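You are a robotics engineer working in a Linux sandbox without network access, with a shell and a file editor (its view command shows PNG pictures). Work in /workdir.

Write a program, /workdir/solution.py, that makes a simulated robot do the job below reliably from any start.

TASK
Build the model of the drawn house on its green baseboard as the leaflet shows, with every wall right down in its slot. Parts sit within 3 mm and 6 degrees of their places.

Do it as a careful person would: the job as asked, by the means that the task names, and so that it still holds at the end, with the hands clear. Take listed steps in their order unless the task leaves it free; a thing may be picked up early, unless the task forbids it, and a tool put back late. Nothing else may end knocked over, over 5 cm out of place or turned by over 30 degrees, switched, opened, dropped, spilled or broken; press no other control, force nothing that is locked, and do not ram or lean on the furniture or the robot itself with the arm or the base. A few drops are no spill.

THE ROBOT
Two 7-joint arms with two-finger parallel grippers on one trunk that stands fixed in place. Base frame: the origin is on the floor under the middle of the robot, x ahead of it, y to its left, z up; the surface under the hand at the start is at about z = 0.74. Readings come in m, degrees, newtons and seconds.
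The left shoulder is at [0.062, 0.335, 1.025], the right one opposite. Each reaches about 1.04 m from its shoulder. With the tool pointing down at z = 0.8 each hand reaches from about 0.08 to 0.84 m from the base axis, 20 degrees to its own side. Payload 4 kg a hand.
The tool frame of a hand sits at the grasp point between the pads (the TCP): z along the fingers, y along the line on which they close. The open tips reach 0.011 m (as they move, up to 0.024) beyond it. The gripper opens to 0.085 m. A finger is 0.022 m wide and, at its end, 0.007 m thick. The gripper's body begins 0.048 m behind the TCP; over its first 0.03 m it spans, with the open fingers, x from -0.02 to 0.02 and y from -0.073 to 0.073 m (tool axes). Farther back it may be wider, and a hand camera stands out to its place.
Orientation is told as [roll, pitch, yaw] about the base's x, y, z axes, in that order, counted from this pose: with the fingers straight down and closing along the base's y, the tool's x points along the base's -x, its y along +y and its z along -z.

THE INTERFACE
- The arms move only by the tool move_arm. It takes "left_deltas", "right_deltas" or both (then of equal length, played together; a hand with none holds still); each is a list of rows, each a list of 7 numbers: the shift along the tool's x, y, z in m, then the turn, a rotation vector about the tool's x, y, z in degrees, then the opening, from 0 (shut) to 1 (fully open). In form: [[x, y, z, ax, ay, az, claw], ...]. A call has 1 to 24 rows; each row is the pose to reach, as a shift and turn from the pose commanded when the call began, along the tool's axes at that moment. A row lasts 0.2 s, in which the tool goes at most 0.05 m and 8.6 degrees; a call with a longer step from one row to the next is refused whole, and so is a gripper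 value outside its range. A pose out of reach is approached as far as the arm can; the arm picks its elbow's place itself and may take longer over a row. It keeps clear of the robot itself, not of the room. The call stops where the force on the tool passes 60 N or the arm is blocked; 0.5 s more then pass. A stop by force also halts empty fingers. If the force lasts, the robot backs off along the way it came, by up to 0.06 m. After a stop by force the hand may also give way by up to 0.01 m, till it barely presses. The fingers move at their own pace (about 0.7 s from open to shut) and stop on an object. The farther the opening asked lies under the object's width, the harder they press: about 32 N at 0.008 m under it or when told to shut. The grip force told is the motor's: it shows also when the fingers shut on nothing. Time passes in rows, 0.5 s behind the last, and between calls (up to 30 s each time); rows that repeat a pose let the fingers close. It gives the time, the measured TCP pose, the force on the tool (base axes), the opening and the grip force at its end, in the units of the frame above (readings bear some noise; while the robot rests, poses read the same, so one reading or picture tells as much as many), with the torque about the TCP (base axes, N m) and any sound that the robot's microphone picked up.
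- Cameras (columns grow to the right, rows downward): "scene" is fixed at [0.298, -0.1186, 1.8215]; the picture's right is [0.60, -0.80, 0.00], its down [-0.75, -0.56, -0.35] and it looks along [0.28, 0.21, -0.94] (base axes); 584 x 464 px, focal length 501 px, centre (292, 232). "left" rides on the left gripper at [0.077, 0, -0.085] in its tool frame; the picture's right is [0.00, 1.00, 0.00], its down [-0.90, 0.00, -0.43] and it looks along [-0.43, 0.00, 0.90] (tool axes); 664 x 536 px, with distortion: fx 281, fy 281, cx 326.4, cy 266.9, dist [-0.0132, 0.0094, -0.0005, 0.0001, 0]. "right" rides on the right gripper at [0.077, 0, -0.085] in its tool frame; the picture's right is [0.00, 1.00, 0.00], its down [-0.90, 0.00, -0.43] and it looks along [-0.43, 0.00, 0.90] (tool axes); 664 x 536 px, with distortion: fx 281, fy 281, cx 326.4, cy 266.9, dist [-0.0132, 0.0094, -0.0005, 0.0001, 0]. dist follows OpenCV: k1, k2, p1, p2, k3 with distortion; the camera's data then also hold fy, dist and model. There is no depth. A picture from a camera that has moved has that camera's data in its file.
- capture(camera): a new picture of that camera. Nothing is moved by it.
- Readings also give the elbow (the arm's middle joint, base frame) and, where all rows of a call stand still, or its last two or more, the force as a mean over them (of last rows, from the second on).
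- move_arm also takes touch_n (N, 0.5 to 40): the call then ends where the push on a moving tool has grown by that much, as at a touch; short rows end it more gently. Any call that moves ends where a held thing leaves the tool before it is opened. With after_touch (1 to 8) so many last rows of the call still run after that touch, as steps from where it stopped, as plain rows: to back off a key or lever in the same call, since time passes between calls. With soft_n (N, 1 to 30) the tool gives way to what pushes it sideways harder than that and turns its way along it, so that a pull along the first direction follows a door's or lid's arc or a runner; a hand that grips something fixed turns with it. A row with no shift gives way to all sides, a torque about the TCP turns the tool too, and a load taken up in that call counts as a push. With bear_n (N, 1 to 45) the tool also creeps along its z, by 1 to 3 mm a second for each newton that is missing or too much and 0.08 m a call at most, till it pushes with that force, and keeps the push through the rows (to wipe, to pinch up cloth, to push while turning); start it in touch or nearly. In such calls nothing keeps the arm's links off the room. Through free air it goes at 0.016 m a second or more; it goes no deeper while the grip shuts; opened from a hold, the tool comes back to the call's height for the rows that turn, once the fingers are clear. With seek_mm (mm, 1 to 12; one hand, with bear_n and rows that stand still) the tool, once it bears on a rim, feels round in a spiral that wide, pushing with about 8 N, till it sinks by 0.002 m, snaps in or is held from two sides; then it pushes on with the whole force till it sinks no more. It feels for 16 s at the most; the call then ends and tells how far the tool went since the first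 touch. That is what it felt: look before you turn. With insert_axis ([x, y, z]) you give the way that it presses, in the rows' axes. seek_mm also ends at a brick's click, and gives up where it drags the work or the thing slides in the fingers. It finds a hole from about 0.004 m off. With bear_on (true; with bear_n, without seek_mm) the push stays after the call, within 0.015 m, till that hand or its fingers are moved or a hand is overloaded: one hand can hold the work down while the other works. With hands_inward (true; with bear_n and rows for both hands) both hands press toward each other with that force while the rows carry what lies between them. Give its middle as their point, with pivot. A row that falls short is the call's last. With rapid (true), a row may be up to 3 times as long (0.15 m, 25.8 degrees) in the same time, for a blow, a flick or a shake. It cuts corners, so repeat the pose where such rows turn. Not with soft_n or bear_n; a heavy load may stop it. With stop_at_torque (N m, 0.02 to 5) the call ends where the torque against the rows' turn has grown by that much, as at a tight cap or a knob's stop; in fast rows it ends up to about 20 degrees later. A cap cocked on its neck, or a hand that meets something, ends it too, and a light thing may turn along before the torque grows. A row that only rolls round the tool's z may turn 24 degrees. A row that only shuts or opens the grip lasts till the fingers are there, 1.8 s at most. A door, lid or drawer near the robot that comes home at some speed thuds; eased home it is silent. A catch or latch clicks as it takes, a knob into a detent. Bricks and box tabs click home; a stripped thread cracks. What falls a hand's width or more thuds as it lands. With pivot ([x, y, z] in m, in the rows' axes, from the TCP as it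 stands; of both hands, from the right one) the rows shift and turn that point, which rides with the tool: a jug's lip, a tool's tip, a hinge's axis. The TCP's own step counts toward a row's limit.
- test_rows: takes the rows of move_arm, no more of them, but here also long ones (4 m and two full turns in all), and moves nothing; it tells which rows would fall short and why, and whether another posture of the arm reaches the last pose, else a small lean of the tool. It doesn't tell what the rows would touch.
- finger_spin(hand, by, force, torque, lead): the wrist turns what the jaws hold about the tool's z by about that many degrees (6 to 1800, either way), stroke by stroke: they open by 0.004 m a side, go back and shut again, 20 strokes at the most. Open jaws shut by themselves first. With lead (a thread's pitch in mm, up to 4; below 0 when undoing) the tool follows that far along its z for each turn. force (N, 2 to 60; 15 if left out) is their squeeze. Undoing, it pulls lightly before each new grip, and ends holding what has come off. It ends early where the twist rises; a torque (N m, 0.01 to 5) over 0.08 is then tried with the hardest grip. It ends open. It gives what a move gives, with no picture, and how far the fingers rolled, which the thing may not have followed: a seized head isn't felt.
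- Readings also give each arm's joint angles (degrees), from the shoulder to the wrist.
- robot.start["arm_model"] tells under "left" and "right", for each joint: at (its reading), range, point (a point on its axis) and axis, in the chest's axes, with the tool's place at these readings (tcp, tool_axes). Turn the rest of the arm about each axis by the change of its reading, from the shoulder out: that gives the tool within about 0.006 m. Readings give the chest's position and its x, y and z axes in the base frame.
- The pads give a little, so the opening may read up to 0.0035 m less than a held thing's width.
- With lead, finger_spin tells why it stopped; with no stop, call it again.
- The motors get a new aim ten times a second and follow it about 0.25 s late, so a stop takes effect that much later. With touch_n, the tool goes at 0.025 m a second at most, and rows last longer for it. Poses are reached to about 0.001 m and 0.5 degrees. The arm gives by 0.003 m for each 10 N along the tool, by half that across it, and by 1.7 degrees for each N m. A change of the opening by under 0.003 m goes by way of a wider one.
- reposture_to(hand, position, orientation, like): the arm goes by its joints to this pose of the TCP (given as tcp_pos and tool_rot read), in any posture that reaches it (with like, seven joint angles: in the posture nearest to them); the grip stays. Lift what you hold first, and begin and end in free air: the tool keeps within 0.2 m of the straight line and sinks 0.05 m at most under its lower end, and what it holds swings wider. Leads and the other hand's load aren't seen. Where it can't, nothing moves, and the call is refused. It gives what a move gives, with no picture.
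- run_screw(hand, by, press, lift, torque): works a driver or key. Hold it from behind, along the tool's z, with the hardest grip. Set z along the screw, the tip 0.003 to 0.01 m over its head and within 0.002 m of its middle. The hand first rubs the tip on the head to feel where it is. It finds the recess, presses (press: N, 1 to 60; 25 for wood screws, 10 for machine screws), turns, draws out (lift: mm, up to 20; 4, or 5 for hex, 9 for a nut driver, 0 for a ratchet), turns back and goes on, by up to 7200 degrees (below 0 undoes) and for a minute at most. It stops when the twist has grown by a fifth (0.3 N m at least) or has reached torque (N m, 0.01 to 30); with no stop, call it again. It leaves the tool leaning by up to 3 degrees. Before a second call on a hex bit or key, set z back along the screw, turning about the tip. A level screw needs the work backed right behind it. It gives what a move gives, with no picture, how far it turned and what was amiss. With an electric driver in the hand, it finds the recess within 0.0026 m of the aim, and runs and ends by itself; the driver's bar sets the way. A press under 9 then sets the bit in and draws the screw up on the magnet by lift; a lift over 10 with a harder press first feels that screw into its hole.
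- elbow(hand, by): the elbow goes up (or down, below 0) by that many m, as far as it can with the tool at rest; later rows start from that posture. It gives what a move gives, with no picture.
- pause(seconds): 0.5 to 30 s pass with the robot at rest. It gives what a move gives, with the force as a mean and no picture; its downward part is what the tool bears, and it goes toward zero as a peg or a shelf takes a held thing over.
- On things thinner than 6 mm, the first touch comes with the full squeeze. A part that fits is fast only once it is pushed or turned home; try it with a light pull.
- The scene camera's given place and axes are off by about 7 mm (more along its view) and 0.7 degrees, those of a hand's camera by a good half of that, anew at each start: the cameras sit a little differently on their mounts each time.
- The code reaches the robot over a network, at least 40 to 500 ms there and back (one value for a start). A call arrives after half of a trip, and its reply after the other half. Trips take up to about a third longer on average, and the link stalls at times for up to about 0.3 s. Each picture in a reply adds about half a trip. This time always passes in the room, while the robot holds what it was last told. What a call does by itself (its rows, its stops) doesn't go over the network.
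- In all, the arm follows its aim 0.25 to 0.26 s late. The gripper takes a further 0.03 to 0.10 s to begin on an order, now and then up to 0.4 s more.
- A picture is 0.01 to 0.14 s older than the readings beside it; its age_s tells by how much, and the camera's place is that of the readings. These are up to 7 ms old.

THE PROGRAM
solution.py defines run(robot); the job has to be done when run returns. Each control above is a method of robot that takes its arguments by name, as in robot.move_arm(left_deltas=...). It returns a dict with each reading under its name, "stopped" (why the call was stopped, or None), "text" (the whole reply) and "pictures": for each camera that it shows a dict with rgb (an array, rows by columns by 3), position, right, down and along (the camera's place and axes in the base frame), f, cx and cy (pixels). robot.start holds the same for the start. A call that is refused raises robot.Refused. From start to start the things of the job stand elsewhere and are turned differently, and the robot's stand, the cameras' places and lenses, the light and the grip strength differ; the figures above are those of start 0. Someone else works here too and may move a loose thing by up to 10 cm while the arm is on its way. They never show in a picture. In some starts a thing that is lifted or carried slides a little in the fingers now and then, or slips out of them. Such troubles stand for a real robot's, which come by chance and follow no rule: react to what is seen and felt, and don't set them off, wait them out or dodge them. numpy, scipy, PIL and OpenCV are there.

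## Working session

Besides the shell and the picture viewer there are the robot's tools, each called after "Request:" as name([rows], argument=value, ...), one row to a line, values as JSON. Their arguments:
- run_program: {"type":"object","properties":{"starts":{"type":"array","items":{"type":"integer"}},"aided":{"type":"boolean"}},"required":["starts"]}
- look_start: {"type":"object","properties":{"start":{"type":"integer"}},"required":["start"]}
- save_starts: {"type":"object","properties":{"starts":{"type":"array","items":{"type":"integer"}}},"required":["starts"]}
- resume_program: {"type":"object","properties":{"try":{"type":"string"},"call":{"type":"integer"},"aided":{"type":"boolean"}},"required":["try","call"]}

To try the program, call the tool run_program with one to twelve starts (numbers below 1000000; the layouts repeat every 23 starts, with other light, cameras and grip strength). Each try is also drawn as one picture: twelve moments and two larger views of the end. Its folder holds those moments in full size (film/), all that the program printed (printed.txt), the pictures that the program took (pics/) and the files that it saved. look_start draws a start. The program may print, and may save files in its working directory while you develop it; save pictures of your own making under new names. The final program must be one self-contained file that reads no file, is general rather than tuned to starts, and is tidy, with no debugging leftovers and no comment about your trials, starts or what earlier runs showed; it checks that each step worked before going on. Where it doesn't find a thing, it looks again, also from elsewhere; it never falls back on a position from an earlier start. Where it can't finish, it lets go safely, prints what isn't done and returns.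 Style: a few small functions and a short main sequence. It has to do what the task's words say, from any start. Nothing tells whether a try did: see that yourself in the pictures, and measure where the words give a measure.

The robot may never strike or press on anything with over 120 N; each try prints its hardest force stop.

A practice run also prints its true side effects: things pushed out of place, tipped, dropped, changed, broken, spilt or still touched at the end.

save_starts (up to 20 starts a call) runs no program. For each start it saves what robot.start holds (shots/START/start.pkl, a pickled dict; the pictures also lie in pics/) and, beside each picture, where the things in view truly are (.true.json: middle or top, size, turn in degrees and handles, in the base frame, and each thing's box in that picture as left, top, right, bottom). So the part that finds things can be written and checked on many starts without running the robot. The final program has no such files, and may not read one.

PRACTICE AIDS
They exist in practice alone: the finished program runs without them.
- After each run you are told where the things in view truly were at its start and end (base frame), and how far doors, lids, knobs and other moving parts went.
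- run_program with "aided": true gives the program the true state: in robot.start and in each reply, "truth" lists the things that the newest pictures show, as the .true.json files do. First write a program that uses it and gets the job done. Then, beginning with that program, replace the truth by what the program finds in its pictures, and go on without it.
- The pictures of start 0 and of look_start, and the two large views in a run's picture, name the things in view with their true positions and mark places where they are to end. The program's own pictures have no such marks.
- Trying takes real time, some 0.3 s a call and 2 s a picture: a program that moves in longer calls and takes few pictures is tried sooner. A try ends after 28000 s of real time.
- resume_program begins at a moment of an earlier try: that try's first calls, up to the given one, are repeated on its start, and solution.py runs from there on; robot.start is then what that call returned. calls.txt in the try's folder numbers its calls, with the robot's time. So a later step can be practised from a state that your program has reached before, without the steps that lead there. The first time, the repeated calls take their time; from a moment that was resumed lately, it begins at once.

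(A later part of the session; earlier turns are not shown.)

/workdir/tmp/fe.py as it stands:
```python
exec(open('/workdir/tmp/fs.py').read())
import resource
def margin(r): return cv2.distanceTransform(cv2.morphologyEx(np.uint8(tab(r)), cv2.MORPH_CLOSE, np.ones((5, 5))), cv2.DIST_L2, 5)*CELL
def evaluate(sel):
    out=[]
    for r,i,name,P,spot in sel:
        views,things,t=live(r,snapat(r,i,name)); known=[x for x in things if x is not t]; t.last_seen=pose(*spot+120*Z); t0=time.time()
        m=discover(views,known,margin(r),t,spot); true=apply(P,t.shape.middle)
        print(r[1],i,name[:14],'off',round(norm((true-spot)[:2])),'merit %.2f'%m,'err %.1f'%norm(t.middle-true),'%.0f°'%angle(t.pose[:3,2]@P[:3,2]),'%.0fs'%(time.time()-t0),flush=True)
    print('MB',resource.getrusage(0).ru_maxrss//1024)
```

```bash
cd /workdir && cat src/30_vision* src/35_search*
```

```text
# ---------------------------------------------------------------- seeing

CELL = 3.0
PLAN_ORIGIN = np.array([0.0, -1100.0])
PLAN = np.dstack([*np.mgrid[0:420, 0:734] * CELL, np.full((420, 734), TABLE_Z)]) + [*PLAN_ORIGIN, 0]
COARSE, FINE, LOCAL = (10, 10, 7, 7, 5, 3, 2, 2), (5, 4, 3, 2, 2), (3, 2, 2)

# How far a pose may be off: along x, y, z and about x, y, z.
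SLIDING = (4, 4, 0, 0, 0, 3)
TUMBLED = (5, 5, 5, 8, 8, 8)
SEATED = (1, 1, 1, 1, 1, 1)
LEANING = (0.5, 0.5, 0.5, 4, 3, 1)
GRIPPED = (3, 0.4, 3, 0.5, 4, 0.7)
CAMERA_JITTER = (0.3, 0.3, 0.3, 0.08, 0.08, 0.08)
CAMERA_MOUNT = (8, 8, 8, 1, 1, 1)
FIRM = (0, 0, 0, 0, 0, 0)
ATTEMPTS = [(LOCAL, FIRM), (COARSE, FIRM), *((FINE, nudge) for nudge in CHANCE.normal(size=(24, 6)))]
Edges = namedtuple("Edges", "points along pixels normals bright")


def plan_cells(points):
    """The rows and the columns of the plan of the table that lie under the points."""
    cells = np.clip((points[..., :2] - PLAN_ORIGIN) / CELL, 0, np.array(PLAN.shape[:2]) - 1)
    return tuple(np.moveaxis(np.int32(cells), -1, 0))


class View:
    """A picture with its camera's pose, and the hands that hide things in it."""

    def __init__(self, picture, camera, hands):
        self.picture, self.pose, self.hands = picture, camera, hands
        self.rgb = cv2.GaussianBlur(picture["rgb"].astype("f4"), (0, 0), 0.7)

    @property
    def eye(self):
        return self.pose[:3, 3]

    def pixels(self, points):
        lens, local = self.picture, (points - self.eye) @ self.pose[:3, :3]
        a, b = (np.clip(local[..., i] / np.maximum(local[..., 2], 1), -3, 3) for i in (0, 1))
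        k1, k2, p1, p2, k3 = lens["dist"]
        r = a * a + b * b
        radial = 1 + r * (k1 + r * (k2 + r * k3))
        return np.stack([lens["f"] * (a * radial + 2 * p1 * a * b + p2 * (r + 2 * a * a)) + lens["cx"],
                         lens["fy"] * (b * radial + 2 * p2 * a * b + p1 * (r + 2 * b * b)) + lens["cy"]], -1)

    def onto_table(self, points):
        """Where the lines of sight through the points meet the table."""
        rays = points - self.eye
        return self.eye + rays * (TABLE_Z - self.eye[2]) / np.minimum(rays[..., 2:], -1)

    def cells(self, points):
        """Where points appear on the plan of the table, as row and column."""
        return (self.onto_table(points)[:, :2] - PLAN_ORIGIN) / CELL

    @cached_property
    def colours(self):
        """How well each pixel fits each colour (0 to 1), judged against the blue of the table."""
        logs = np.log(self.rgb + 8)
        blueness = logs[..., 2] - logs[..., 0]
        table = np.median(logs[blueness > np.percentile(blueness, 95) - 0.12], 0)
        red, green, blue = (logs - table).transpose(2, 0, 1)
        warmth, tint, light = red - blue, green - (red + blue) / 2, (red + green + blue) / 3
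        is_blue, is_green = ramp(warmth, 0.18, 0.1), ramp(tint, 0.14, 0.2) * ramp(warmth, 0.85, 0.7)
        other = (1 - is_blue) * (1 - is_green)
        return np.float32([is_blue, is_green, other * ramp(warmth, 0.52, 0.66) * ramp(tint, -0.02, 0.03),
                           other * ramp(warmth, 0.6, 0.5) * ramp(light, -0.5, -0.25),
                           other * ramp(warmth, 0.85, 0.7) * ramp(light, -0.25, -0.5)])

    @cached_property
    def plan(self):
        """The colours as seen on the plane of the table: 1 fits, -1 does not, 0 is out of sight."""
        open_sight = np.ones(self.rgb.shape[:2], "f4")
        for piece in self.hands[0].shape.pieces:
            points = apply(self.hands[0].pose, piece.hull)
            if ((points - self.eye) @ self.pose[:3, 2]).min() > 5:
                fill(open_sight, self.pixels(points), 0)
        lookup = self.pixels(PLAN).astype("f4")
        return np.array([cv2.remap((2 * fits - 1) * open_sight, lookup, None, cv2.INTER_LINEAR)
                         for fits in self.colours])


def fill(canvas, pixels, value):
    cv2.fillConvexPoly(canvas, cv2.convexHull(np.int32(pixels * 16)), value, shift=4)


def visible_edges(view, thing, solids):
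    """The thing's edge points that are in sight."""
    place, edges = thing.pose, thing.shape.edges
    along, first, second = (edges[:, i:i + 3] @ place[:3, :3].T for i in (3, 6, 9))
    points = apply(place, edges[:, :3])
    points += edges[:, 12:13] * unit(np.cross(along, view.eye - points))
    pixels = view.pixels(points)
    tangents = view.pixels(points + along) - pixels
    faced = np.maximum(*(((view.eye - points) * face).sum(1) for face in (first, second))) > 0
    framed = ((pixels > 6) & (pixels < np.array(view.rgb.shape[1::-1]) - 7)).all(1)
    shown = np.flatnonzero(faced & framed & (norm(tangents, axis=1) > 0.25))
    shown = shown[~solids.hide(points[shown], view.eye, thing)]
    return [column[shown] for column in (points, along, pixels, unit(tangents)[:, ::-1] * [1, -1], edges[:, 13] > 0)]


def clear_edges(view, things, group):
    """The group's visible edge points that no other edge runs close to in the picture."""
    solids = Solids(things + view.hands)
    edges = [np.concatenate(column) for column in zip(*(visible_edges(view, thing, solids) for thing in group))]
    points, along, pixels, normals, bright = edges
    i, j = cKDTree(pixels).query_pairs(6, output_type="ndarray").T
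    close = ((abs((normals[i] * normals[j]).sum(1)) > 0.9) & (abs(((pixels[i] - pixels[j]) * normals[i]).sum(1)) < 3.2)
             & (norm(np.cross(points[i] - points[j], along[i]), axis=1) > 1.3))
    clear = bright | ~np.isin(range(len(points)), [i[close], j[close]])
    return Edges(*(column[clear] for column in edges))


def nearest_edges(view, edges, reach):
    """How far along each edge point's normal the picture has an edge, and how distinct it is (0 to 1)."""
    if not len(edges.points):
        return np.zeros(0), np.zeros(0)
    steps = np.arange(-reach - 2, reach + 2.1, 0.5)
    lines = edges.pixels[:, None] + edges.normals[:, None] * steps[:, None]
    sideways = edges.normals[:, None, ::-1] * [1, -1]
    profile = np.mean([cv2.remap(view.rgb, np.float32(lines + i * sideways), None, cv2.INTER_CUBIC,
                                 borderMode=cv2.BORDER_REPLICATE) for i in (-1, 0, 1)], 0)
    ridge = (2 * profile[:, 3:-3] - profile[:, 6:] - profile[:, :-6]).mean(2)
    contrast = np.where(edges.bright[:, None], ridge, norm(profile[:, 4:-2] - profile[:, 2:-4], axis=2))
    before, peak, after, steps = contrast[:, :-2], contrast[:, 1:-1], contrast[:, 2:], steps[4:-4]
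    merit = np.sqrt(abs(peak)) * np.exp(-(steps / reach) ** 2) * ((peak > before) & (peak >= after) & (peak > 4))
    best = np.arange(len(merit)), merit.argmax(1)
    between = 0.25 * (before - after)[best] / np.minimum((before - 2 * peak + after)[best], -1e-6)
    found = merit[best] > 0
    return found * (steps[best[1]] + between), found * np.minimum(peak[best] / 25, 1)


def sensitivity(points, gradients, centre):
    """How edge offsets change as the points make a small step in the given frame."""
    local = gradients @ centre[:3, :3]
    return np.hstack([local, np.radians(np.cross(apply(inv(centre), points), local))])


def riders(thing, things):
    return [other for other in things if thing in other.chain]


def edge_equations(views, things, thing, centre, reach):
    """For each edge point: its sensitivity to the thing, each camera and the mount; its offset and its weight."""
    equations = []
    for number, view in enumerate(views):
        edges = clear_edges(view, things, riders(thing, things))
        gradients = ((view.pixels(edges.points + AXES[:, None]) - edges.pixels) * edges.normals).sum(2).T
        rows = np.zeros((len(gradients), len(views) + 2, 6))
        rows[:, 0] = sensitivity(edges.points, gradients, centre)
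        rows[:, number + 1] = rows[:, -1] = -sensitivity(edges.points, gradients, view.pose)
        equations.append((rows, *nearest_edges(view, edges, reach)))
    return [np.concatenate(column) for column in zip(*equations)]


def fit(views, things, thing, doubt, reaches=FINE, centre=None, nudge=FIRM, jitter=FIRM, mount=FIRM):
    """Moves a thing, and the cameras if they are in doubt too, till its edges meet the pictures'.

    Returns how far the thing went, in units of its doubt, and the correction of the cameras' mount.
    """
    centre = frame(position=thing.middle) if centre is None else centre
    doubts, place, cameras = np.array([doubt, *[jitter] * len(views), mount]), thing.pose, [v.pose for v in views]
    steps = np.r_[nudge, np.zeros(doubts.size - 6)]
    for reach in (*reaches, None):
        motions = [from_step(step) for step in steps.reshape(-1, 6) * doubts]
        thing.put(centre @ motions[0] @ inv(centre) @ place, thing.base)
        for view, camera, motion in zip(views, cameras, motions[1:]):
            view.pose = camera @ motions[-1] @ motion
        if not reach:
            return norm(steps[:6]), motions[-1]
        rows, offsets, weights = edge_equations(views, things, thing, centre, reach)
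        rows = (rows * doubts).reshape(-1, doubts.size)
        offsets = offsets + rows @ steps
        for scale in (0.6, 0.4, 0.3, 0.2, 0.2, 0.2):
            weighted = rows.T * weights / (1 + ((offsets - rows @ steps) / (scale * reach)) ** 2)
            steps = np.linalg.solve(weighted @ rows + np.eye(doubts.size), weighted @ offsets)


def support(views, things, thing, trust=0):
    """The share of the edges of a thing and its riders that the pictures bear out, with so many points on trust."""
    group = riders(thing, things)
    offsets, weights = np.hstack([nearest_edges(view, clear_edges(view, things, group), 2) for view in views])
    return (ramp(abs(offsets), 1.2, 0.5) @ ramp(weights, 0.12, 0.3) + trust) / (len(offsets) + 5 + trust)


def settle(views, things, thing, doubt, centre=None, enough=1):
    """Fits a thing from several starting poses, keeps the fit that is best borne out, and gives its support."""
    start, fits = thing.local, []
    for reaches, nudge in ATTEMPTS:
        thing.local = start
        distance, _ = fit(views, things, thing, doubt, reaches, centre, nudge)
        share = support(views, things, thing)
        fits.append((share - 0.03 * min(distance, 2), share, thing.local))
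        if share > enough:
            break
    _, share, thing.local = max(fits, key=lambda found: found[0])
    return share


def paint(view, bodies, corner, size):
    """The colours that the bodies would give to a part of the view's plan; -1 elsewhere."""
    canvas = np.full(size, -1, "i2")
    hulls = [(apply(body.pose, piece.hull), piece, body.pose) for body in bodies for piece in body.shape.pieces]
    hulls.sort(key=lambda h: (round(h[0][:, 2].min()), -norm(h[0].mean(0)[:2] - view.eye[:2])))
    for hull, piece, place in hulls:
        if piece.colour and (piece.facing is None or (view.eye - hull[0]) @ place[:3, :3] @ piece.facing > 0):
            fill(canvas, (view.cells(hull) - corner)[:, ::-1], piece.colour)
    return canvas


def slide(view, plan, group, place, reach):
    """Slides the painted group over the plan, up to reach cells from a place; gives the best score and place."""
    bodies = [Body(shape, place @ local) for shape, local in group]
    cells = view.cells(np.vstack([corners(body) for body in bodies]))
    low, high = np.int32(cells.min(0)) - 4, np.int32(cells.max(0)) + 6
    if (low < reach).any() or (high + reach > plan.shape[1:]).any():
        return -1.0, place
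    canvas = paint(view, bodies, low, high - low)
    window = plan[:, low[0] - reach:high[0] + reach, low[1] - reach:high[1] + reach]
    halo = cv2.dilate(np.uint8(canvas > 0), np.ones((7, 7))) > (canvas > 0)
    layers = [(window[colour], canvas == colour) for colour in np.unique(canvas)[1:]]
    layers.append(((window[BLUE] - window[group[0].shape.pieces[0].colour]) / 2, halo))
    scores = sum(cv2.matchTemplate(seen, np.float32(mask), cv2.TM_CCORR) / mask.sum() ** 0.5 for seen, mask in layers)
    best = np.array(np.unravel_index(scores.argmax(), scores.shape))
    return scores.max() / sum(mask.sum() ** 0.5 for _, mask in layers), shifted(place, [*(best - reach) * CELL, 0])


def guesses(view, group, rests, others):
    """The places where the group's colours fit best, apart from what the other things explain."""
    plan = view.plan * (paint(view, others, (0, 0), PLAN.shape[:2]) < 0)
    main = cv2.blur(np.float32(plan[group[0].shape.pieces[0].colour] > 0), (48, 48), borderType=cv2.BORDER_CONSTANT)
    least = 0.3 * np.sort(np.ptp(group[0].shape.hull, axis=0))[:2].prod() / (48 * CELL) ** 2
    tiles = PLAN[::36, ::36][main[::36, ::36] > least]
    tiles = tiles[norm(tiles - view.eye, axis=1) < 1.6 * (view.eye[2] - TABLE_Z)]
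    rough = [slide(view, plan, group, pose(*tile, yaw) @ rest, 22)
             for tile in tiles for rest in rests for yaw in range(0, 360, 12)]
    likely = [place for score, place in sorted(rough, key=lambda guess: -guess[0]) if score > 0.2]
    return [max((slide(view, plan, group, frame(turn(Z * yaw) @ place[:3, :3], place[:3, 3]), 5)
                 for yaw in range(-10, 11, 2)), key=lambda guess: guess[0]) for place in distinct(likely, 30, 6)]


# ---------------------------------------------------------------- finding a part that has fallen

SCOPE, DIRECTIONS, BROOD = 300, 12, 20
PATCH = np.dstack([*np.mgrid[-SCOPE:SCOPE, -SCOPE:SCOPE], np.zeros((2 * SCOPE, 2 * SCOPE))])
FLIPS = Rotation.create_group("O").as_matrix()


def patch_cells(points, spot):
    """Where points on the table lie on the patch round a spot, as rows and columns."""
    return np.moveaxis(np.int32(np.clip(points[..., :2] - spot[:2] + SCOPE + 0.5, 0, 2 * SCOPE - 1)), -1, 0)


class Clues:
    """What a view shows round a spot on the table, apart from what the known things explain."""

    def __init__(self, view, spot, shape, known):
        self.view, self.spot, self.edges = view, spot, shape.few_edges
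        lookup, solids = np.float32(view.pixels(PATCH + spot)), Solids(known + view.hands)
        patch = cv2.remap(view.rgb, lookup, None, cv2.INTER_LINEAR, borderMode=cv2.BORDER_REPLICATE)
        lines = cv2.Canny(np.uint8(patch), 12, 30, L2gradient=True)
        explained = np.vstack([visible_edges(view, thing, solids)[0] for thing in known])
        for cell in patch_cells(view.onto_table(explained), spot).T:
            cv2.circle(lines, cell[::-1], 2, 0, -1)
        slopes = np.angle(((np.gradient(patch, axis=1) - 1j * np.gradient(patch, axis=0)) ** 2).sum(2))
        layers = [lines * (np.cos(slopes - 2 * np.pi * i / DIRECTIONS) > 0.82) for i in range(DIRECTIONS)]
        self.distances = np.array([cv2.distanceTransform(~layer, cv2.DIST_L2, 3) for layer in layers])
        fits = view.colours[[LIGHT, DARK] + [WOOD] * any(piece.colour != LIGHT for piece in shape.pieces)].sum(0)
        self.foreign = 1 - cv2.dilate(cv2.remap(ramp(fits, 0, 1), lookup, None, cv2.INTER_LINEAR), np.ones((11, 11)))
        self.cover = solids.heights((PATCH + spot)[1::3, 1::3], view.eye)
        self.cover[((lookup < 0) | (lookup > view.rgb.shape[1::-1])).any(2)[1::3, 1::3]] = np.inf

    def evidence(self, places, tolerance):
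        """How strongly the view speaks for each of many poses of the shape."""
        points, along, first, second = (self.edges[:, i:i + 3] @ places[:, :3, :3].swapaxes(1, 2) for i in (0, 3, 6, 9))
        points += places[:, None, :3, 3]
        if self.edges[:, 12].any():
            points += self.edges[:, 12:13] * unit(np.cross(along, self.view.eye - points))
        rays, (row, column) = points - self.view.eye, patch_cells(self.view.onto_table(points), self.spot)
        slope = heading((along - rays * along[..., 2:] / rays[..., 2:]).transpose(2, 0, 1))
        layers = np.int32(np.round(np.array([slope, slope + 90]) / 180 * DIRECTIONS)) % DIRECTIONS
        match, clutter = ramp(self.distances[layers, row, column], tolerance, 0)
        faced = np.minimum((rays * first).sum(2), (rays * second).sum(2)) < 0
        shown = faced & (points[..., 2] + tolerance > self.cover[row // 3, column // 3])
        return (shown * (match - 0.8 * clutter - 0.2 - self.foreign[row, column])).mean(1)


def about_middle(shape, rotations, middles):
    """A stack of poses with these rotations and the shape's middle at these points."""
    places = np.tile(np.eye(4), (len(rotations), 1, 1))
    places[:, :3, :3], places[:, :3, 3] = rotations, middles - rotations @ shape.middle
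    return places


def scatter(shape, spot, ground, count=8000):
    """Random poses round the spot, some of them flat on a side, lowered onto the ground."""
    flat = turn(CHANCE.uniform(0, 360, (count, 1)) * Z) @ CHANCE.choice(FLIPS, count)
    rotations = turn(CHANCE.normal(size=(count, 3)) * CHANCE.choice([0, 15, 30], (count, 1))) @ flat
    places = about_middle(shape, rotations, spot + CHANCE.normal(size=(count, 3)) * [55, 55, 0])
    points = shape.few_edges[:, :3] @ rotations.swapaxes(1, 2) + places[:, None, :3, 3]
    places[:, 2, 3] += np.percentile(ground[tuple(patch_cells(points, spot) // 3)] - points[..., 2], 95, axis=1)
    return places


def climb(clues, shape, places, table):
    """Lets poses over the table climb towards the evidence in ever finer steps, and gives the best distinct ones."""
    broods = places[:, None]
    for kept, tolerance in ((4000, 10), (2000, 8), (800, 6), (300, 5), (200, 4), (100, 3), (100, 3)):
        scores = [sum(clue.evidence(np.vstack(some), tolerance) for clue in clues) for some in np.split(broods, 20)]
        scores = np.reshape(scores, broods.shape[:2]) - (table[plan_cells(apply(broods, shape.middle))] == 0)
        best = broods[np.arange(len(broods)), scores.argmax(1)][np.argsort(-scores.max(1))[:kept]]
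        parents, spread = best.repeat(BROOD, 0), np.tile(np.linspace(0, tolerance / 2, BROOD), kept)
        shifts, turns = CHANCE.normal(0, spread[:, None], (2, len(parents), 3))
        broods = about_middle(shape, turn(1.5 * turns) @ parents[:, :3, :3], apply(parents, shape.middle) + shifts)
        broods = broods.reshape(kept, BROOD, 4, 4)
    return distinct(best, 10, 10)


def discover(views, known, table, part, near):
    """Puts the part in the pose near a point that the views bear out best; it stays lost if none is convincing."""
    spot = np.array([*near[:2], TABLE_Z])
    clues = [Clues(view, spot, part.shape, known) for view in views]
    ground = Solids(known).heights((PATCH + spot)[1::3, 1::3], spot + 1e5 * Z)

    def judged(place):
        part.put(place)
        fit(views, known + [part], part, TUMBLED)
        evidence = sum(clue.evidence(part.pose[None], 3)[0] for clue in clues)
        return evidence * support(views, known + [part], part), part.pose

    places = climb(clues, part.shape, np.vstack([scatter(part.shape, spot, ground) for _ in range(20)]), table)
    _, best = max(map(judged, [part.last_seen, *places]), key=lambda found: found[0])
    flips = about_middle(part.shape, best[:3, :3] @ FLIPS, apply(best, part.shape.middle))
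    merit, best = max(map(judged, flips), key=lambda found: found[0])
    part.merit = merit, best  # DEV
    twins = best @ inv(part.places[0]) @ part.places
    part.put(max(twins, key=lambda twin: twin[2, 1]) if merit > 0.35 else None)
```

```bash
cd /workdir && cat src/40_arm* src/dev_drops.txt src/dev_tail.txt build.py tmp/ng.py tmp/ed.py
```

```text
# ---------------------------------------------------------------- the arms

UPPER_ARM, FOREARM, WRIST_TO_TCP, FULL_REACH = 420.8, 314.3, 309.5, 730.0
OPEN, PAD = 85, 22
DOWN = pose(pitch=180)
LENS = pose(76.9, 0, -84.3, 90, 0, -25.5)


def fingertip(gap):
    """How far the fingers reach beyond the TCP."""
    return np.sqrt(57.15 ** 2 - (gap / 2 - 6) ** 2) - 33.1


@lru_cache(None)
def gripper(gap):
    inner, tip = gap / 2, fingertip(gap)
    pieces = [box(0, 0, 80, 80, -200, -78), box(0, 0, 60, 84, -78, -52), box(0, 0, 40, 136, -84, -48),
              box(-44, 0, 28, 44, -95, -52), box(82, 0, 46, 44, -165, -75), box(50, 0, 30, 90, -165, -110)]
    for side in (-1, 1):
        pieces += [box(0, side * (inner + 3.5), PAD, 7, tip - 38, tip),
                   box(0, side * (inner + 10), PAD, 6, tip - 40, tip - 5),
                   box(0, side * (inner + 15), 28, 26, tip - 60, tip - 39),
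                   box(0, side * (inner + 19) / 2, 39, inner + 7, -50, tip - 41)]
    return Shape(*pieces)


@lru_cache(None)
def fingers(gap):
    """What a hand's own camera sees of it."""
    return Shape(*(piece for piece in gripper(gap).pieces if piece.centre[2] > LENS[2, 3]))


def between(start, end, stride):
    step = to_step(inv(start) @ end)
    count = int(max(norm(step[:3]) / stride, norm(step[3:]) / 7)) + 1
    return [start @ from_step(step * (i + 1) / count) for i in range(count)]


def heading(vector):
    return np.degrees(np.arctan2(vector[1], vector[0]))


class Arm(Thing):
    """One arm; as a thing it is the gripper, and its pose is the tool's."""

    def __init__(self, robot, side):
        super().__init__(side, None)
        self.robot, self.outward = robot, 1 if side == "left" else -1
        self.shoulder = np.array(robot.start["chest position"]) * 1000 + [60, 330 * self.outward, 0]
        self.rest = pose(350, 530 * self.outward, TABLE_Z + 290, 180) @ DOWN
        self.mount, self.lens_offsets = np.eye(4), []
        self.read(robot.start)
        self.opening = OPEN

    def read(self, reply):
        position, angles = reply[f"{self.name}_tcp_pos"], reply[f"{self.name}_tool_rot"]
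        self.local = pose(*np.array(position) * 1000, *angles[::-1]) @ DOWN
        self.gap = reply[f"{self.name}_finger_gap"] * 1000
        self.bend, self.twist = np.multiply(reply[f"{self.name}_joint angles"][5:], [1, self.outward])
        self.shape = gripper(round(self.gap))

    def order(self, control, **details):
        try:
            reply = control(**details)
        except self.robot.Refused as refusal:
            raise Mishap(f"the {self.name} arm refused: {refusal}") from refusal
        self.read(reply)
        return reply

    def play(self, tools, **feel):
        """Plays one row per tool pose; tells whether the hand got there without a stop."""
        steps = [to_step(inv(self.pose) @ tool) for tool in tools]
        rows = [[*map(float, step[:3] / 1000), *map(float, step[3:]), self.opening / OPEN] for step in steps]
        reply = self.order(self.robot.move_arm, **{f"{self.name}_deltas": rows}, **feel)
        return not reply["stopped"] and "out of reach" not in reply["text"]

    def move(self, *targets, stride=42, **feel):
        """Goes through the tool poses, a stride per row; tells whether the hand got there without a stop."""
        path = [self.pose]
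        for target in targets:
            path += between(path[-1], self.within_reach(target), stride)
        return all(self.play(path[first:first + 24], **feel) for first in range(1, len(path), 24))

    def seek(self):
        """Feels round for the hole under what the hand holds."""
        self.play([self.pose] * 2, bear_n=10, seek_mm=3, insert_axis=(-self.pose[2, :3]).tolist())

    def set_fingers(self, opening):
        self.opening = float(min(opening, OPEN))
        self.play([self.pose] * 3)

    def raise_elbow(self):
        """Takes the posture that all later moves assume: elbow up, and the wrist in the middle of its range."""
        self.order(self.robot.reposture_to, hand=self.name, position=[0.46, 0.33 * self.outward, 1.03],
                   orientation=[0, 0, 180], like=[0, 14, 0, 93, 0, 73, 0])

    def look(self, other):
        picture = self.robot.capture(camera=self.name)["pictures"][self.name]
        axes = Rotation.from_matrix(np.c_[picture["right"], picture["down"], picture["along"]]).as_matrix()
        position = np.array(picture["position"]) * 1000
        self.lens_offsets.append(position - (self.pose @ LENS)[:3, 3])
        camera = frame(axes, position - np.median(self.lens_offsets, 0))
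        self.local = camera @ inv(LENS)
        hands = [Body(fingers(round(self.gap)), self.pose), Body(other.shape, other.pose)]
        return View(picture, camera @ self.mount, hands)

    def joints(self, tools):
        """Where the elbow (taken as up) and the wrist are for a stack of tool poses."""
        wrist = tools[..., :3, 3] - WRIST_TO_TCP * tools[..., :3, 2]
        line, span = unit(wrist - self.shoulder), norm(wrist - self.shoulder, axis=-1, keepdims=True)
        along = np.minimum((span ** 2 + UPPER_ARM ** 2 - FOREARM ** 2) / (2 * span), UPPER_ARM)
        rise = unit(Z - line * line[..., 2:]) * np.sqrt(UPPER_ARM ** 2 - along ** 2)
        return self.shoulder + line * along + rise, wrist

    def wrist_angles(self, tools):
        elbow, wrist = self.joints(tools)
        x, y, z = np.einsum("...i,...ij->j...", unit(wrist - elbow), tools[..., :3, :3])
        return angle(z), heading((x, -y))

    def strain(self, tools, headroom=10):
        """How awkward each tool pose is; infinite where the arm cannot take it, or the wrist might turn over."""
        (elbow, wrist), (bend, twist) = self.joints(tools), self.wrist_angles(tools)
        span, lean = norm(wrist + headroom * Z - self.shoulder, axis=-1), angle(-tools[..., 2, 2])
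        underarm = unit(np.cross(np.cross(elbow - self.shoulder, wrist - elbow), wrist - elbow))
        bent_down = (underarm * tools[..., :3, 2]).sum(-1) > 0.2
        possible = (330 < span) & (span < FULL_REACH + 0.1) & bent_down & (bend < 108) & (abs(twist) < 150)
        cost = 4 * ramp(span, FULL_REACH - 30, FULL_REACH) ** 2 + (twist / 140) ** 6 + (lean / 30) ** 2
        across = np.minimum(tools[..., 1, 3] * self.outward, 0)
        return np.where(possible & (bend > 20), cost + (across / 250) ** 2, np.inf)

    def spheres(self, tools):
        """Points along the arm and the hand, to keep the other arm away from."""
        (elbow, wrist), tcp = self.joints(tools), tools[..., :3, 3]
        return np.vstack([*np.linspace(elbow, wrist, 4), *np.linspace(wrist, tcp, 5), (tools @ LENS)[..., :3, 3]])

    def within_reach(self, tool, pivot=None):
        """The tool pose, leant about the pivot towards the shoulder if the arm is too short for it."""
        pivot = tool[:3, 3] if pivot is None else pivot
        wrist, shoulder = self.joints(tool)[1] - pivot, self.shoulder - pivot
        allowed = angle((wrist @ wrist + shoulder @ shoulder - FULL_REACH ** 2) / (2 * norm(wrist) * norm(shoulder)))
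        towards = swing(wrist, shoulder)
        return frame(turn(unit(towards) * max(0, norm(towards) - allowed)), pivot) @ shifted(tool, -pivot)

    def route(self, target):
        """Tool poses from here to the target, turning the way that the last joint allows."""
        ends = []
        for tool in (self.pose, target):
            lean = swing(-Z, tool[:3, 2])
            ends.append(np.r_[tool[:3, 3], lean, heading(turn(-lean) @ -tool[:3, 0])])
        sweep = heading(target[:3, 3] - self.shoulder) - heading(self.pose[:3, 3] - self.shoulder)
        expected = ends[0][6] + sweep + self.twist - self.wrist_angles(target)[1]
        ends[1][6] += 360 * round((expected - ends[1][6]) / 360)
        change = ends[1] - ends[0]
        count = int(max(norm(change[:3]) / 40, norm(change[3:]) / 6.5)) + 2
        return [frame(turn(p[3:6]) @ turn(Z * p[6]), p[:3]) @ DOWN for p in np.linspace(*ends, count)]

    def viewpoints(self, target, offset, twist=0):
        """Tool poses, the best first, that see the target from about that offset."""
        tools = []
        for yaw, sideways in product(range(0, 360, 20), (-0.5, 0, 0.5)):
            upright = turn(Z * yaw) @ DOWN[:3, :3]
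            rotation = turn(swing(upright @ [-0.15, sideways, 1], -offset)) @ upright
            tools.append(self.within_reach(frame(rotation, target + offset - rotation @ LENS[:3, 3]), target))
        tools = np.array(tools)
        astray = norm((tools @ LENS)[:, :3, 3] - target - offset, axis=1)
        costs = self.strain(tools, 0) + (astray / 40) ** 2 + ((self.wrist_angles(tools)[1] - twist) / 50) ** 2
        return [tools[i] for i in costs.argsort() if np.isfinite(costs[i])]




# deliberate drops, to practise the recovery
_hover, _DROP = hover, dict(done=set())


def hover(bench, arm, part, goal, height):
    rng = _DROP.setdefault('rng', np.random.default_rng(int(abs(LOG[0][2]['left_ft_force'][0] * 10) + LOG[0][2]['right_tcp_pos'][0] * 1e4)))
    if part.name not in _DROP['done']:
        _DROP['done'].add(part.name)
        if rng.random() < DROP_P(part):
            target = shifted(goal.pose, roomy_side(bench, part, goal) + (height + 18) * Z) @ inv(part.local)
            path, clear = way_over(bench, arm, target)
            if not clear:
                travel(bench, bench.other(arm), bench.other(arm).rest)
            rows = [arm.pose]
            for t in path:
                rows += between(rows[-1], t, 42)
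            k = int(rng.integers(5, len(rows) + 3))
            rows = (rows[1:] + [rows[-1]] * 9)[:k + 4]
            if len(rows) > 24:
                arm.move(*rows[:-24])
            rows = rows[-24:]
            steps = [to_step(inv(arm.pose) @ t) for t in rows]
            R = [[*map(float, s[:3] / 1000), *map(float, s[3:]), 0.0 if i < len(rows) - 4 else min(1, (arm.gap + 7) / OPEN)] for i, s in enumerate(steps)]
            arm.order(arm.robot.move_arm, **{f"{arm.name}_deltas": R})
            arm.set_fingers(0)
            raise Mishap(f'DEV DROP {k}/{len(path)}')
    _hover(bench, arm, part, goal, height)


import pickle, time, traceback
np.set_printoptions(suppress=True, precision=2, linewidth=250)
LOG, NOTES = [], []


def _fmt(a):
    if isinstance(a, (float, np.floating)):
        return f'{a:.2f}'
    if isinstance(a, (list, tuple, np.ndarray)):
        return '[' + ' '.join(_fmt(x) for x in a) + ']'
    return str(a)


def note(*a):
    NOTES.append(f'{len(LOG) - 1:4d} ' + ' '.join(_fmt(x) for x in a))


SNAPS = []


def snap(bench, views, what, thing, *a):
    note(what, thing.name, *a)
    SNAPS.append(dict(i=len(LOG) - 1, what=what, name=thing.name,
                      views=[(v.picture['call'], v.pose, [(h.shape.gap, h.pose) for h in v.hands]) for v in views],
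                      things={t.name: (t.pose, t.base and t.base.name) for t in bench.things}))


def snap_fallen(bench, views, part, spot):
    kept = part.local
    part.put(part.merit[1] if kept is None else kept)
    snap(bench, views, 'fallen', part, part.merit[0], part.middle, part.middle - [*spot[:2], TABLE_Z], 'up', part.pose[2, :3])
    part.put(kept)


for _g in range(0, 88):
    gripper(_g).gap = fingers(_g).gap = _g


def _strip(r):
    r = dict(r)
    r['pictures'] = {c: {k: v for k, v in p.items() if k != 'rgb'} for c, p in (r.get('pictures') or {}).items()}
    return r


class Logged:
    def __init__(self, robot):
        self.robot, self.start, self.Refused = robot, robot.start, robot.Refused
        LOG.append(('start', {}, _strip(robot.start)))

    def __getattr__(self, name):
        def call(**kw):
            r = getattr(self.robot, name)(**kw)
            LOG.append((name, kw, _strip(r)))
            for p in (r.get('pictures') or {}).values():
                p['call'] = len(LOG) - 1
            extra = [l for l in r['text'].split('\n') if l and not l.startswith(('t:', 'left_', 'right_', 'chest', 'left joints', 'right joints', 'stops so far'))]
            if extra and name != 'capture':
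                s = 'left' if 'left_deltas' in kw else 'right'
                note('   >>', r.get('t'), ' | '.join(extra).replace('the force on the tool changed by as much as was asked', 'touch').replace("; the commanded pose now lies on the row's line, as far along as the tool got", ''), r.get(s + '_ft_force'))
            return r
        return call


_run = run


def run(robot):
    t0 = time.process_time()
    try:
        _run(Logged(robot))
    except Exception:
        note(traceback.format_exc())
        print(traceback.format_exc()[-400:])
    finally:
        print('calls', len(LOG), 'pics', sum(l[0] == 'capture' for l in LOG), 'cpu', round(time.process_time() - t0))
        if type(robot).__name__ != 'Replay':
            pickle.dump(LOG, open('log.pkl', 'wb'))
            pickle.dump(SNAPS, open('snaps.pkl', 'wb'))
            open('notes.txt', 'w').write('\n'.join(NOTES) + '\n')
"""python build.py [final | drops "<expr of part>"]: joins src/*.py into solution.py (dev build keeps '# DEV' lines and adds logging)."""
import glob,sys
def source(dev=True):
    s=''.join(open(f).read() for f in sorted(glob.glob('/workdir/src/*.py')))
    if dev: return s+open('/workdir/src/dev_tail.txt').read()
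    return ''.join(l for l in s.splitlines(True) if not l.rstrip().endswith('# DEV'))
if __name__=='__main__':
    s=source(sys.argv[1:]!=['final'])
    if sys.argv[1:2]==['drops']: s+=open('/workdir/src/dev_drops.txt').read()+'\n\nDROP_P = lambda part: '+sys.argv[2]+'\n'
    compile(s,'solution.py','exec'); open('/workdir/solution.py','w').write(s); print(s.count('\n'),'lines')
exec(open('tmp/fe.py').read())
CASES=[((16,70),232),((16,70),816),((16,71),414),((16,71),539),((16,75),357),((16,75),495),((16,75),519),((16,76),495),((16,76),571),((16,74),309),((13,49),326),((13,57),203),((13,60),74)]
def case(r,i):
    S=[x for x in rd(r)[1] if x['i']==i][0]; b,p=offline_bench(r,S); b.table=margin(r); NOTES.clear(); return b,p
def sub(name,old,new,count=1):
    import glob
    f=glob.glob(f'/workdir/src/*{name}*')[0]; s=open(f).read()
    assert s.count(old)>=1 and (count==0 or s.count(old)==count),(name,old[:60],s.count(old))
    open(f,'w').write(s.replace(old,new))
def cut(name,a,b,new):
    import glob
    f=glob.glob(f'/workdir/src/*{name}*')[0]; s=open(f).read(); i=s.index(a); j=s.index(b,i) if b else len(s)
    open(f,'w').write(s[:i]+new+s[j:])
```

```bash
cd /workdir && cat tmp/rp.py tmp/sh.py tmp/res.py tmp/dr.py tmp/sum.py tmp/p1.py; ls runs; python build.py final; wc solution.py
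```

```text
"""Offline tools. exec this; load() the source; snaps(run) gives the logged fit snapshots as live objects."""
import sys,os; sys.path[:0]=['/workdir','/workdir/tmp']
import build as builder,glob,copy,pickle
from sheet import sheet
def rundir(n): return glob.glob(f'/workdir/runs/{int(n):03d}_*')[0]
def load(n=None):
    exec(open(rundir(n)+'/solution.py').read() if n else builder.source(),globals())
def draw(v,things,centre=None,half=80,size=480,dots=True):
    if centre is None: x0=y0=0; sc=1; W,H=664,536
    else: c=v.pixels(centre); x0,y0=c-half; sc=size/2/half; W=H=size
    im=cv2.warpAffine(v.picture['rgb'],np.array([[sc,0,-x0*sc],[0,sc,-y0*sc]],'f8'),(W,H),flags=cv2.INTER_CUBIC)
    if dots:
        e=clear_edges(v,things,things); px=e.pixels; o,w=nearest_edges(v,e,2)
        for u,a,b in zip(px,o,w): cv2.circle(im,tuple(((u-[x0,y0])*sc*16).astype(int)),14 if sc>1 else 8,(0,255,0) if b>.15 and abs(a)<.8 else (255,0,0),-1,cv2.LINE_AA,4)
    return im
_C={}
def rd(r):
    if r not in _C:
        d='/workdir/runs/%03d_start%d'%r; L=pickle.load(open(d+'/log.pkl','rb')); S=pickle.load(open(d+'/snaps.pkl','rb'))
        caps=[i for i,l in enumerate(L) if l[0]=='capture']; fs=sorted(glob.glob(d+'/pics/*.png'),key=lambda f:int(os.path.basename(f).split('_')[0]))
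        _C[r]=L,S,dict(zip(caps,fs[len(fs)-len(caps):]))
    return _C[r]
def pic(r,i):
    L,S,files=rd(r); p=dict(next(iter(L[i][2]['pictures'].values()))); p['rgb']=cv2.imread(files[i])[:,:,::-1].copy(); p['call']=i; return p
def live(r,s):
    """views, things, thing for a snapshot"""
    st,pa=make_kit(); N={t.name:t for t in st+pa}
    views=[View(pic(r,i),p,[Body(fingers(hs[0][0]),hs[0][1]),Body(gripper(hs[1][0]),hs[1][1])]) for i,p,hs in s['views']]
    for n in('left','right'): N[n]=Thing(n,None,None,views[0].hands[0].pose if rd(r)[0][s['views'][0][0]][1]['camera']==n else views[0].hands[1].pose)
    for n,(p,b) in s['things'].items(): N[n].put(p)
    for n,(p,b) in s['things'].items():
        if b: N[n].put(p,N[b])
    return views,[N[n] for n in s['things']],N[s['name']]
def snapat(r,i,name=None): return [s for s in rd(r)[1] if s['i']==i and name in(None,s['name'])][-1]
def show(items,half=60,cols=4,both=True,scale=1,gain=1):
    ims=[]
    for r,i,*name in items:
        views,things,t=live(r,snapat(r,i,*name))
        for v in views:
            for dots in ((0,1) if both else (1,)):
                im=draw(v,things,t.middle if half else None,half,dots=dots)
                if gain!=1: im=np.uint8(255*(im/255)**(1/gain))
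                cv2.putText(im,f'{r[1]}:{i}',(5,25),0,.8,(255,255,0),2); ims.append(im)
    sheet(ims,cols,scale,'/workdir/tmp/a.png')
def offline_bench(r,S):
    """a Bench in the state of a snapshot"""
    class R: start=rd(r)[0][0][2]; Refused=KeyError
    b=Bench(R); N={t.name:t for t in b.stands+b.parts+b.arms}
    for a in b.arms: a.read(rd(r)[0][max(j for j in range(S['i']+1) if rd(r)[0][j][0]!='capture')][2])
    for n,(p,base) in S['things'].items(): N[n].put(p)
    for n,(p,base) in S['things'].items():
        if base: N[n].put(p,N[base])
    b.table=(PLAN[...,0]>b.board.pose[0,3]-270)&(PLAN[...,0]<b.board.pose[0,3]+130)&(abs(PLAN[...,1])<600)
    return b,N[S['name']]
import re
def notes(r): return open('/workdir/runs/%03d_start%d/notes.txt'%r).read()
def raw(r,j,cal=True):
    mounts={m[0]:from_step(np.array(m[1].split(),float)) for m in re.findall(r'calibrate (\w+) \[([^\]]*)\]',notes(r))}
    p=pic(r,j); cam=frame(Rotation.from_matrix(np.c_[p['right'],p['down'],p['along']]).as_matrix(),np.array(p['position'])*1000)
    return View(p,cam@(mounts[rd(r)[0][j][1]['camera']] if cal else np.eye(4)),[Body(fingers(85),cam@inv(LENS))])
def table_of(r):
    i=int([l for l in notes(r).split('\n') if 'recognise wall rack' in l][0].split()[0]); things=live(r,rd(r)[1][0])[1]; T=np.zeros(PLAN.shape[:2],bool)
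    for j in [j for j in rd(r)[2] if j<=i][-4:]:
        v=raw(r,j); T|=(v.plan[BLUE]>0)|(paint(v,things,(0,0),T.shape)>0)
    return T
exec(open('/workdir/tmp/rp.py').read()); load(); exec(sys.argv[1])
"""python tmp/res.py RUN START SNAP [name]: builds solution.py that begins in the state of that snapshot."""
exec(open('/workdir/tmp/rp.py').read()); load()
import base64,zlib
r=(int(sys.argv[1]),int(sys.argv[2])); S=snapat(r,int(sys.argv[3]))
r0=(int(sys.argv[4]),r[1]) if len(sys.argv)>4 else r
mounts={m[0]:from_step(np.array(m[1].split(),float)) for m in re.findall(r'calibrate (\w+) \[([^\]]*)\]',notes(r0))}
blob=base64.b64encode(zlib.compress(pickle.dumps(({n:(p.tolist(),b) for n,(p,b) in S['things'].items()},S['name'],S['what'],{k:v.tolist() for k,v in mounts.items()},np.packbits(table_of(r0)).tobytes())))).decode()
open('/workdir/solution.py','w').write(builder.source()+f'''

def get_ready(bench):
    import base64, zlib
    things, name, what, mounts, table = pickle.loads(zlib.decompress(base64.b64decode("{blob}")))
    N = {{t.name: t for t in bench.stands + bench.parts + bench.arms}}
    for n, (p, b) in things.items(): N[n].put(np.array(p))
    for n, (p, b) in things.items():
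        if b: N[n].put(np.array(p), N[b])
    for arm in bench.arms:
        arm.mount = np.array(mounts[arm.name])
        if bench.load(arm): arm.opening = 0
    bench.table = np.unpackbits(np.frombuffer(table, 'u1'))[:bench.table.size].reshape(bench.table.shape)
    map_table(bench, [])
    bench.calibrated = True
    for part in bench.parts:
        if part.base is part.seat or part.name == name: part.origin = part.whereabouts()
    if what == 'fallen':
        bench.under_way = N[name]
        N[name].lose()


draw_board_nearer = lambda bench: None
_build = build


def build(bench, parts):
    if "{S['name']}" not in [p.name for p in parts[:-1]] or {bool(os.environ.get('ALL'))}:
        _build(bench, parts)
''')
import sys,re,glob
for d in sorted(glob.glob('/workdir/runs/'+sys.argv[1])):
    print('==',d.split('/')[-1]); line=''; on=False
    for l in open(d+'/notes.txt'):
        w=l.split()
        if len(w)<2: continue
        br=[[float(x) for x in b.split()] for b in re.findall(r'\[([-\d. ]+)\]',l)]
        ab=lambda s:''.join(x[0] for x in s.split())
        if w[1]=='MISHAP' and ('DEV' in l or 'stopped' in l or 'slipped' in l) and not on: on=True; line=w[0]+':'
        elif w[1]=='fallen': m=re.search(r'fallen (\D*) (-?[\d.]+)',l); line+=f" {w[0]}{ab(m[1])}{m[2].lstrip('0')}"+(f"({br[0][0]:.0f},{br[0][1]:.0f},{br[0][2]:.0f})" if float(m[2])>.35 else '')
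        elif w[1]=='drag' and len(br)==2: line+=f' DRAG({br[1][0]-br[0][0]:.0f},{br[1][1]-br[0][1]:.0f})'
        elif w[1]=='review': m=re.search(r'review (\D*) (-?[\d.]+)',l); line+=f' rev:{ab(m[1])}{m[2][1:]}'
        elif w[1]=='plan' and on: m=re.search(r'(left|right) w (\S+) final (\S+)',l); line+=f" {m[1][0].upper()}{m[2]}{'' if m[3]=='True' else 'via'}"; fin=m[3]=='True'
        elif w[1]=='MISHAP' and 'grip' not in l: line+=' !!'+' '.join(w[:1]+w[2:])
        elif w[1]=='>>' and not re.search(r'hand\): touch \[|thud \[',l): line+=' <'+w[0]+' '+' '.join(w[3:])[:70]+'>'
        elif w[1]=='placed' and (on and fin or not on and line): print(line,'OK'); line=''; on=False
    if line: print(line)
import sys,re,glob
for d in sorted(glob.glob('/workdir/runs/'+sys.argv[1])):
    print('==',d.split('/')[-1]); line=''
    for l in open(d+'/notes.txt'):
        w=l.split()
        if len(w)<2: continue
        br=[[float(x) for x in b.split()] if re.match(r'^[-\d. ]+$',b) else b for b in re.findall(r'\[([^\[\]]*)\]',l)]
        sh=re.search(r' (\d\.\d\d) \[',l); sh=sh and sh.group(1)[1:]
        if w[1]=='plan':
            if line: print(line)
            m=re.search(r'plan (.*) (left|right) w (\S+) final (\S+) cost (\S+) lean (\S+)',l)
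            line=f"{w[0]} {''.join(x[0] for x in m[1].split())} {m[2][0].upper()}{m[3]}/{float(m[6]):.0f}{'' if m[4]=='True' else ' VIA'}:"
        elif w[1]=='relocate' and 'baseboard' in l: b=sh
        elif w[1]=='relocate': line+=f' r{sh}'
        elif w[1]=='measure': line+=f' m{sh}'+(f'({br[1][0]:.1f},{br[1][2]:.1f},{br[1][4]:.1f}°)' if max(abs(br[1][0]),abs(br[1][2]),abs(br[1][4]))>1.2 else '')
        elif w[1]=='down': line+=f' D({br[0][0]:.1f},{br[0][1]:.1f},{br[0][2]:.1f})'
        elif w[1]=='placed': line+=f' b{b} P({br[0][0]:.1f},{br[0][1]:.1f},{br[0][2]:.1f},{max(map(abs,br[0][3:])):.1f}°)'
        elif w[1]=='MISHAP': line+=' !!'+w[0]+' '+' '.join(w[2:])+'!!'
        elif w[1]=='>>' and not re.search(r'hand\): touch \[',l): line+=' <'+w[0]+' '+' '.join(w[3:])[:90]+'>'
        elif w[1] in('seek','END'): line+=' '+' '.join(w[1:])
    print(line)
import sys; sys.path[:0]=['/workdir','/workdir/tmp']
import build as builder; exec(builder.source())
from truth import truth
class Fake:
    def __init__(s,n): s.start=pickle.load(open(f'shots/{n}/start.pkl','rb'))
DET=pickle.load(open('tmp/det.pkl','rb'))
def setup(s):
    b=Bench(Fake(s)); N={t.name:t for t in b.stands+b.parts}; T=truth(s)
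    for t in b.missing:
        if (s,t.name) in DET: p=DET[s,t.name]; t.put(pose(p[0,3],p[1,3],740,heading(p[:3,0])))
    x=T['model baseboard']; b.board.put(pose(x[0],x[1],740,x[2]+180*(s in(5,22))))
    x=T['long upper wall']; N['wall rack'].put(pose(x[0],x[1],740,x[2])@pose(61,-75))
    front=min(corners(t)[:,0].min() for t in b.things)-20
    b.table=(PLAN[...,0]>front)&(PLAN[...,0]<b.board.pose[0,3]+130)&(abs(PLAN[...,1])<600); map_table(b,[])
    return b
if __name__=='__main__':
  for s in eval(sys.argv[1]):
    b=setup(s); out=f'{s:2d}'; t0=time.time()
    far=remoteness(b,b.board.pose)-(FULL_REACH-30)
    if far>22: b.board.put(b.board.pose@pose(y=-min(far,20))); out+='*'
    for p in b.parts:
        line=' '+''.join(w[0] for w in p.name.split())+':'
        if not p.known: p.put(p.seat.pose@p.places[0],p.seat); continue
        for k in range(5):
            m=choose_move(b,p,True)
            if not m: line+='FAIL'; c=99; p.put(p.seat.pose@p.places[0],p.seat); break
            line+=f"{m.arm.name[0].upper()}{m.width}/{angle(-(p.pose@m.grip)[2,2]):.0f}"
            if k==0: c=NOTES[-1].split('cost ')[1].split()[0]
            p.put(m.place,p.seat if m.final else None)
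            if m.final: line+=f'({float(c):.0f})'; break
        if k or float(c)>5: out+=line
    print(out,round(time.time()-t0),'s',flush=True)
002_start1
004_start0
005_start4
006_start4
007_start4
008_start3
009_start3
010_start3
011_start0
011_start3
011_start4
012_start23
012_start24
012_start25
012_start26
012_start28
012_start30
012_start31
012_start32
012_start33
012_start35
012_start39
012_start43
013_start47
013_start48
013_start49
013_start50
013_start51
013_start52
013_start54
013_start56
013_start57
013_start59
013_start60
013_start61
014_start57
015_start59
016_start70
016_start71
016_start72
016_start73
016_start74
016_start75
016_start76
016_start77
1451 lines
 1451  9147 70683 solution.py
```

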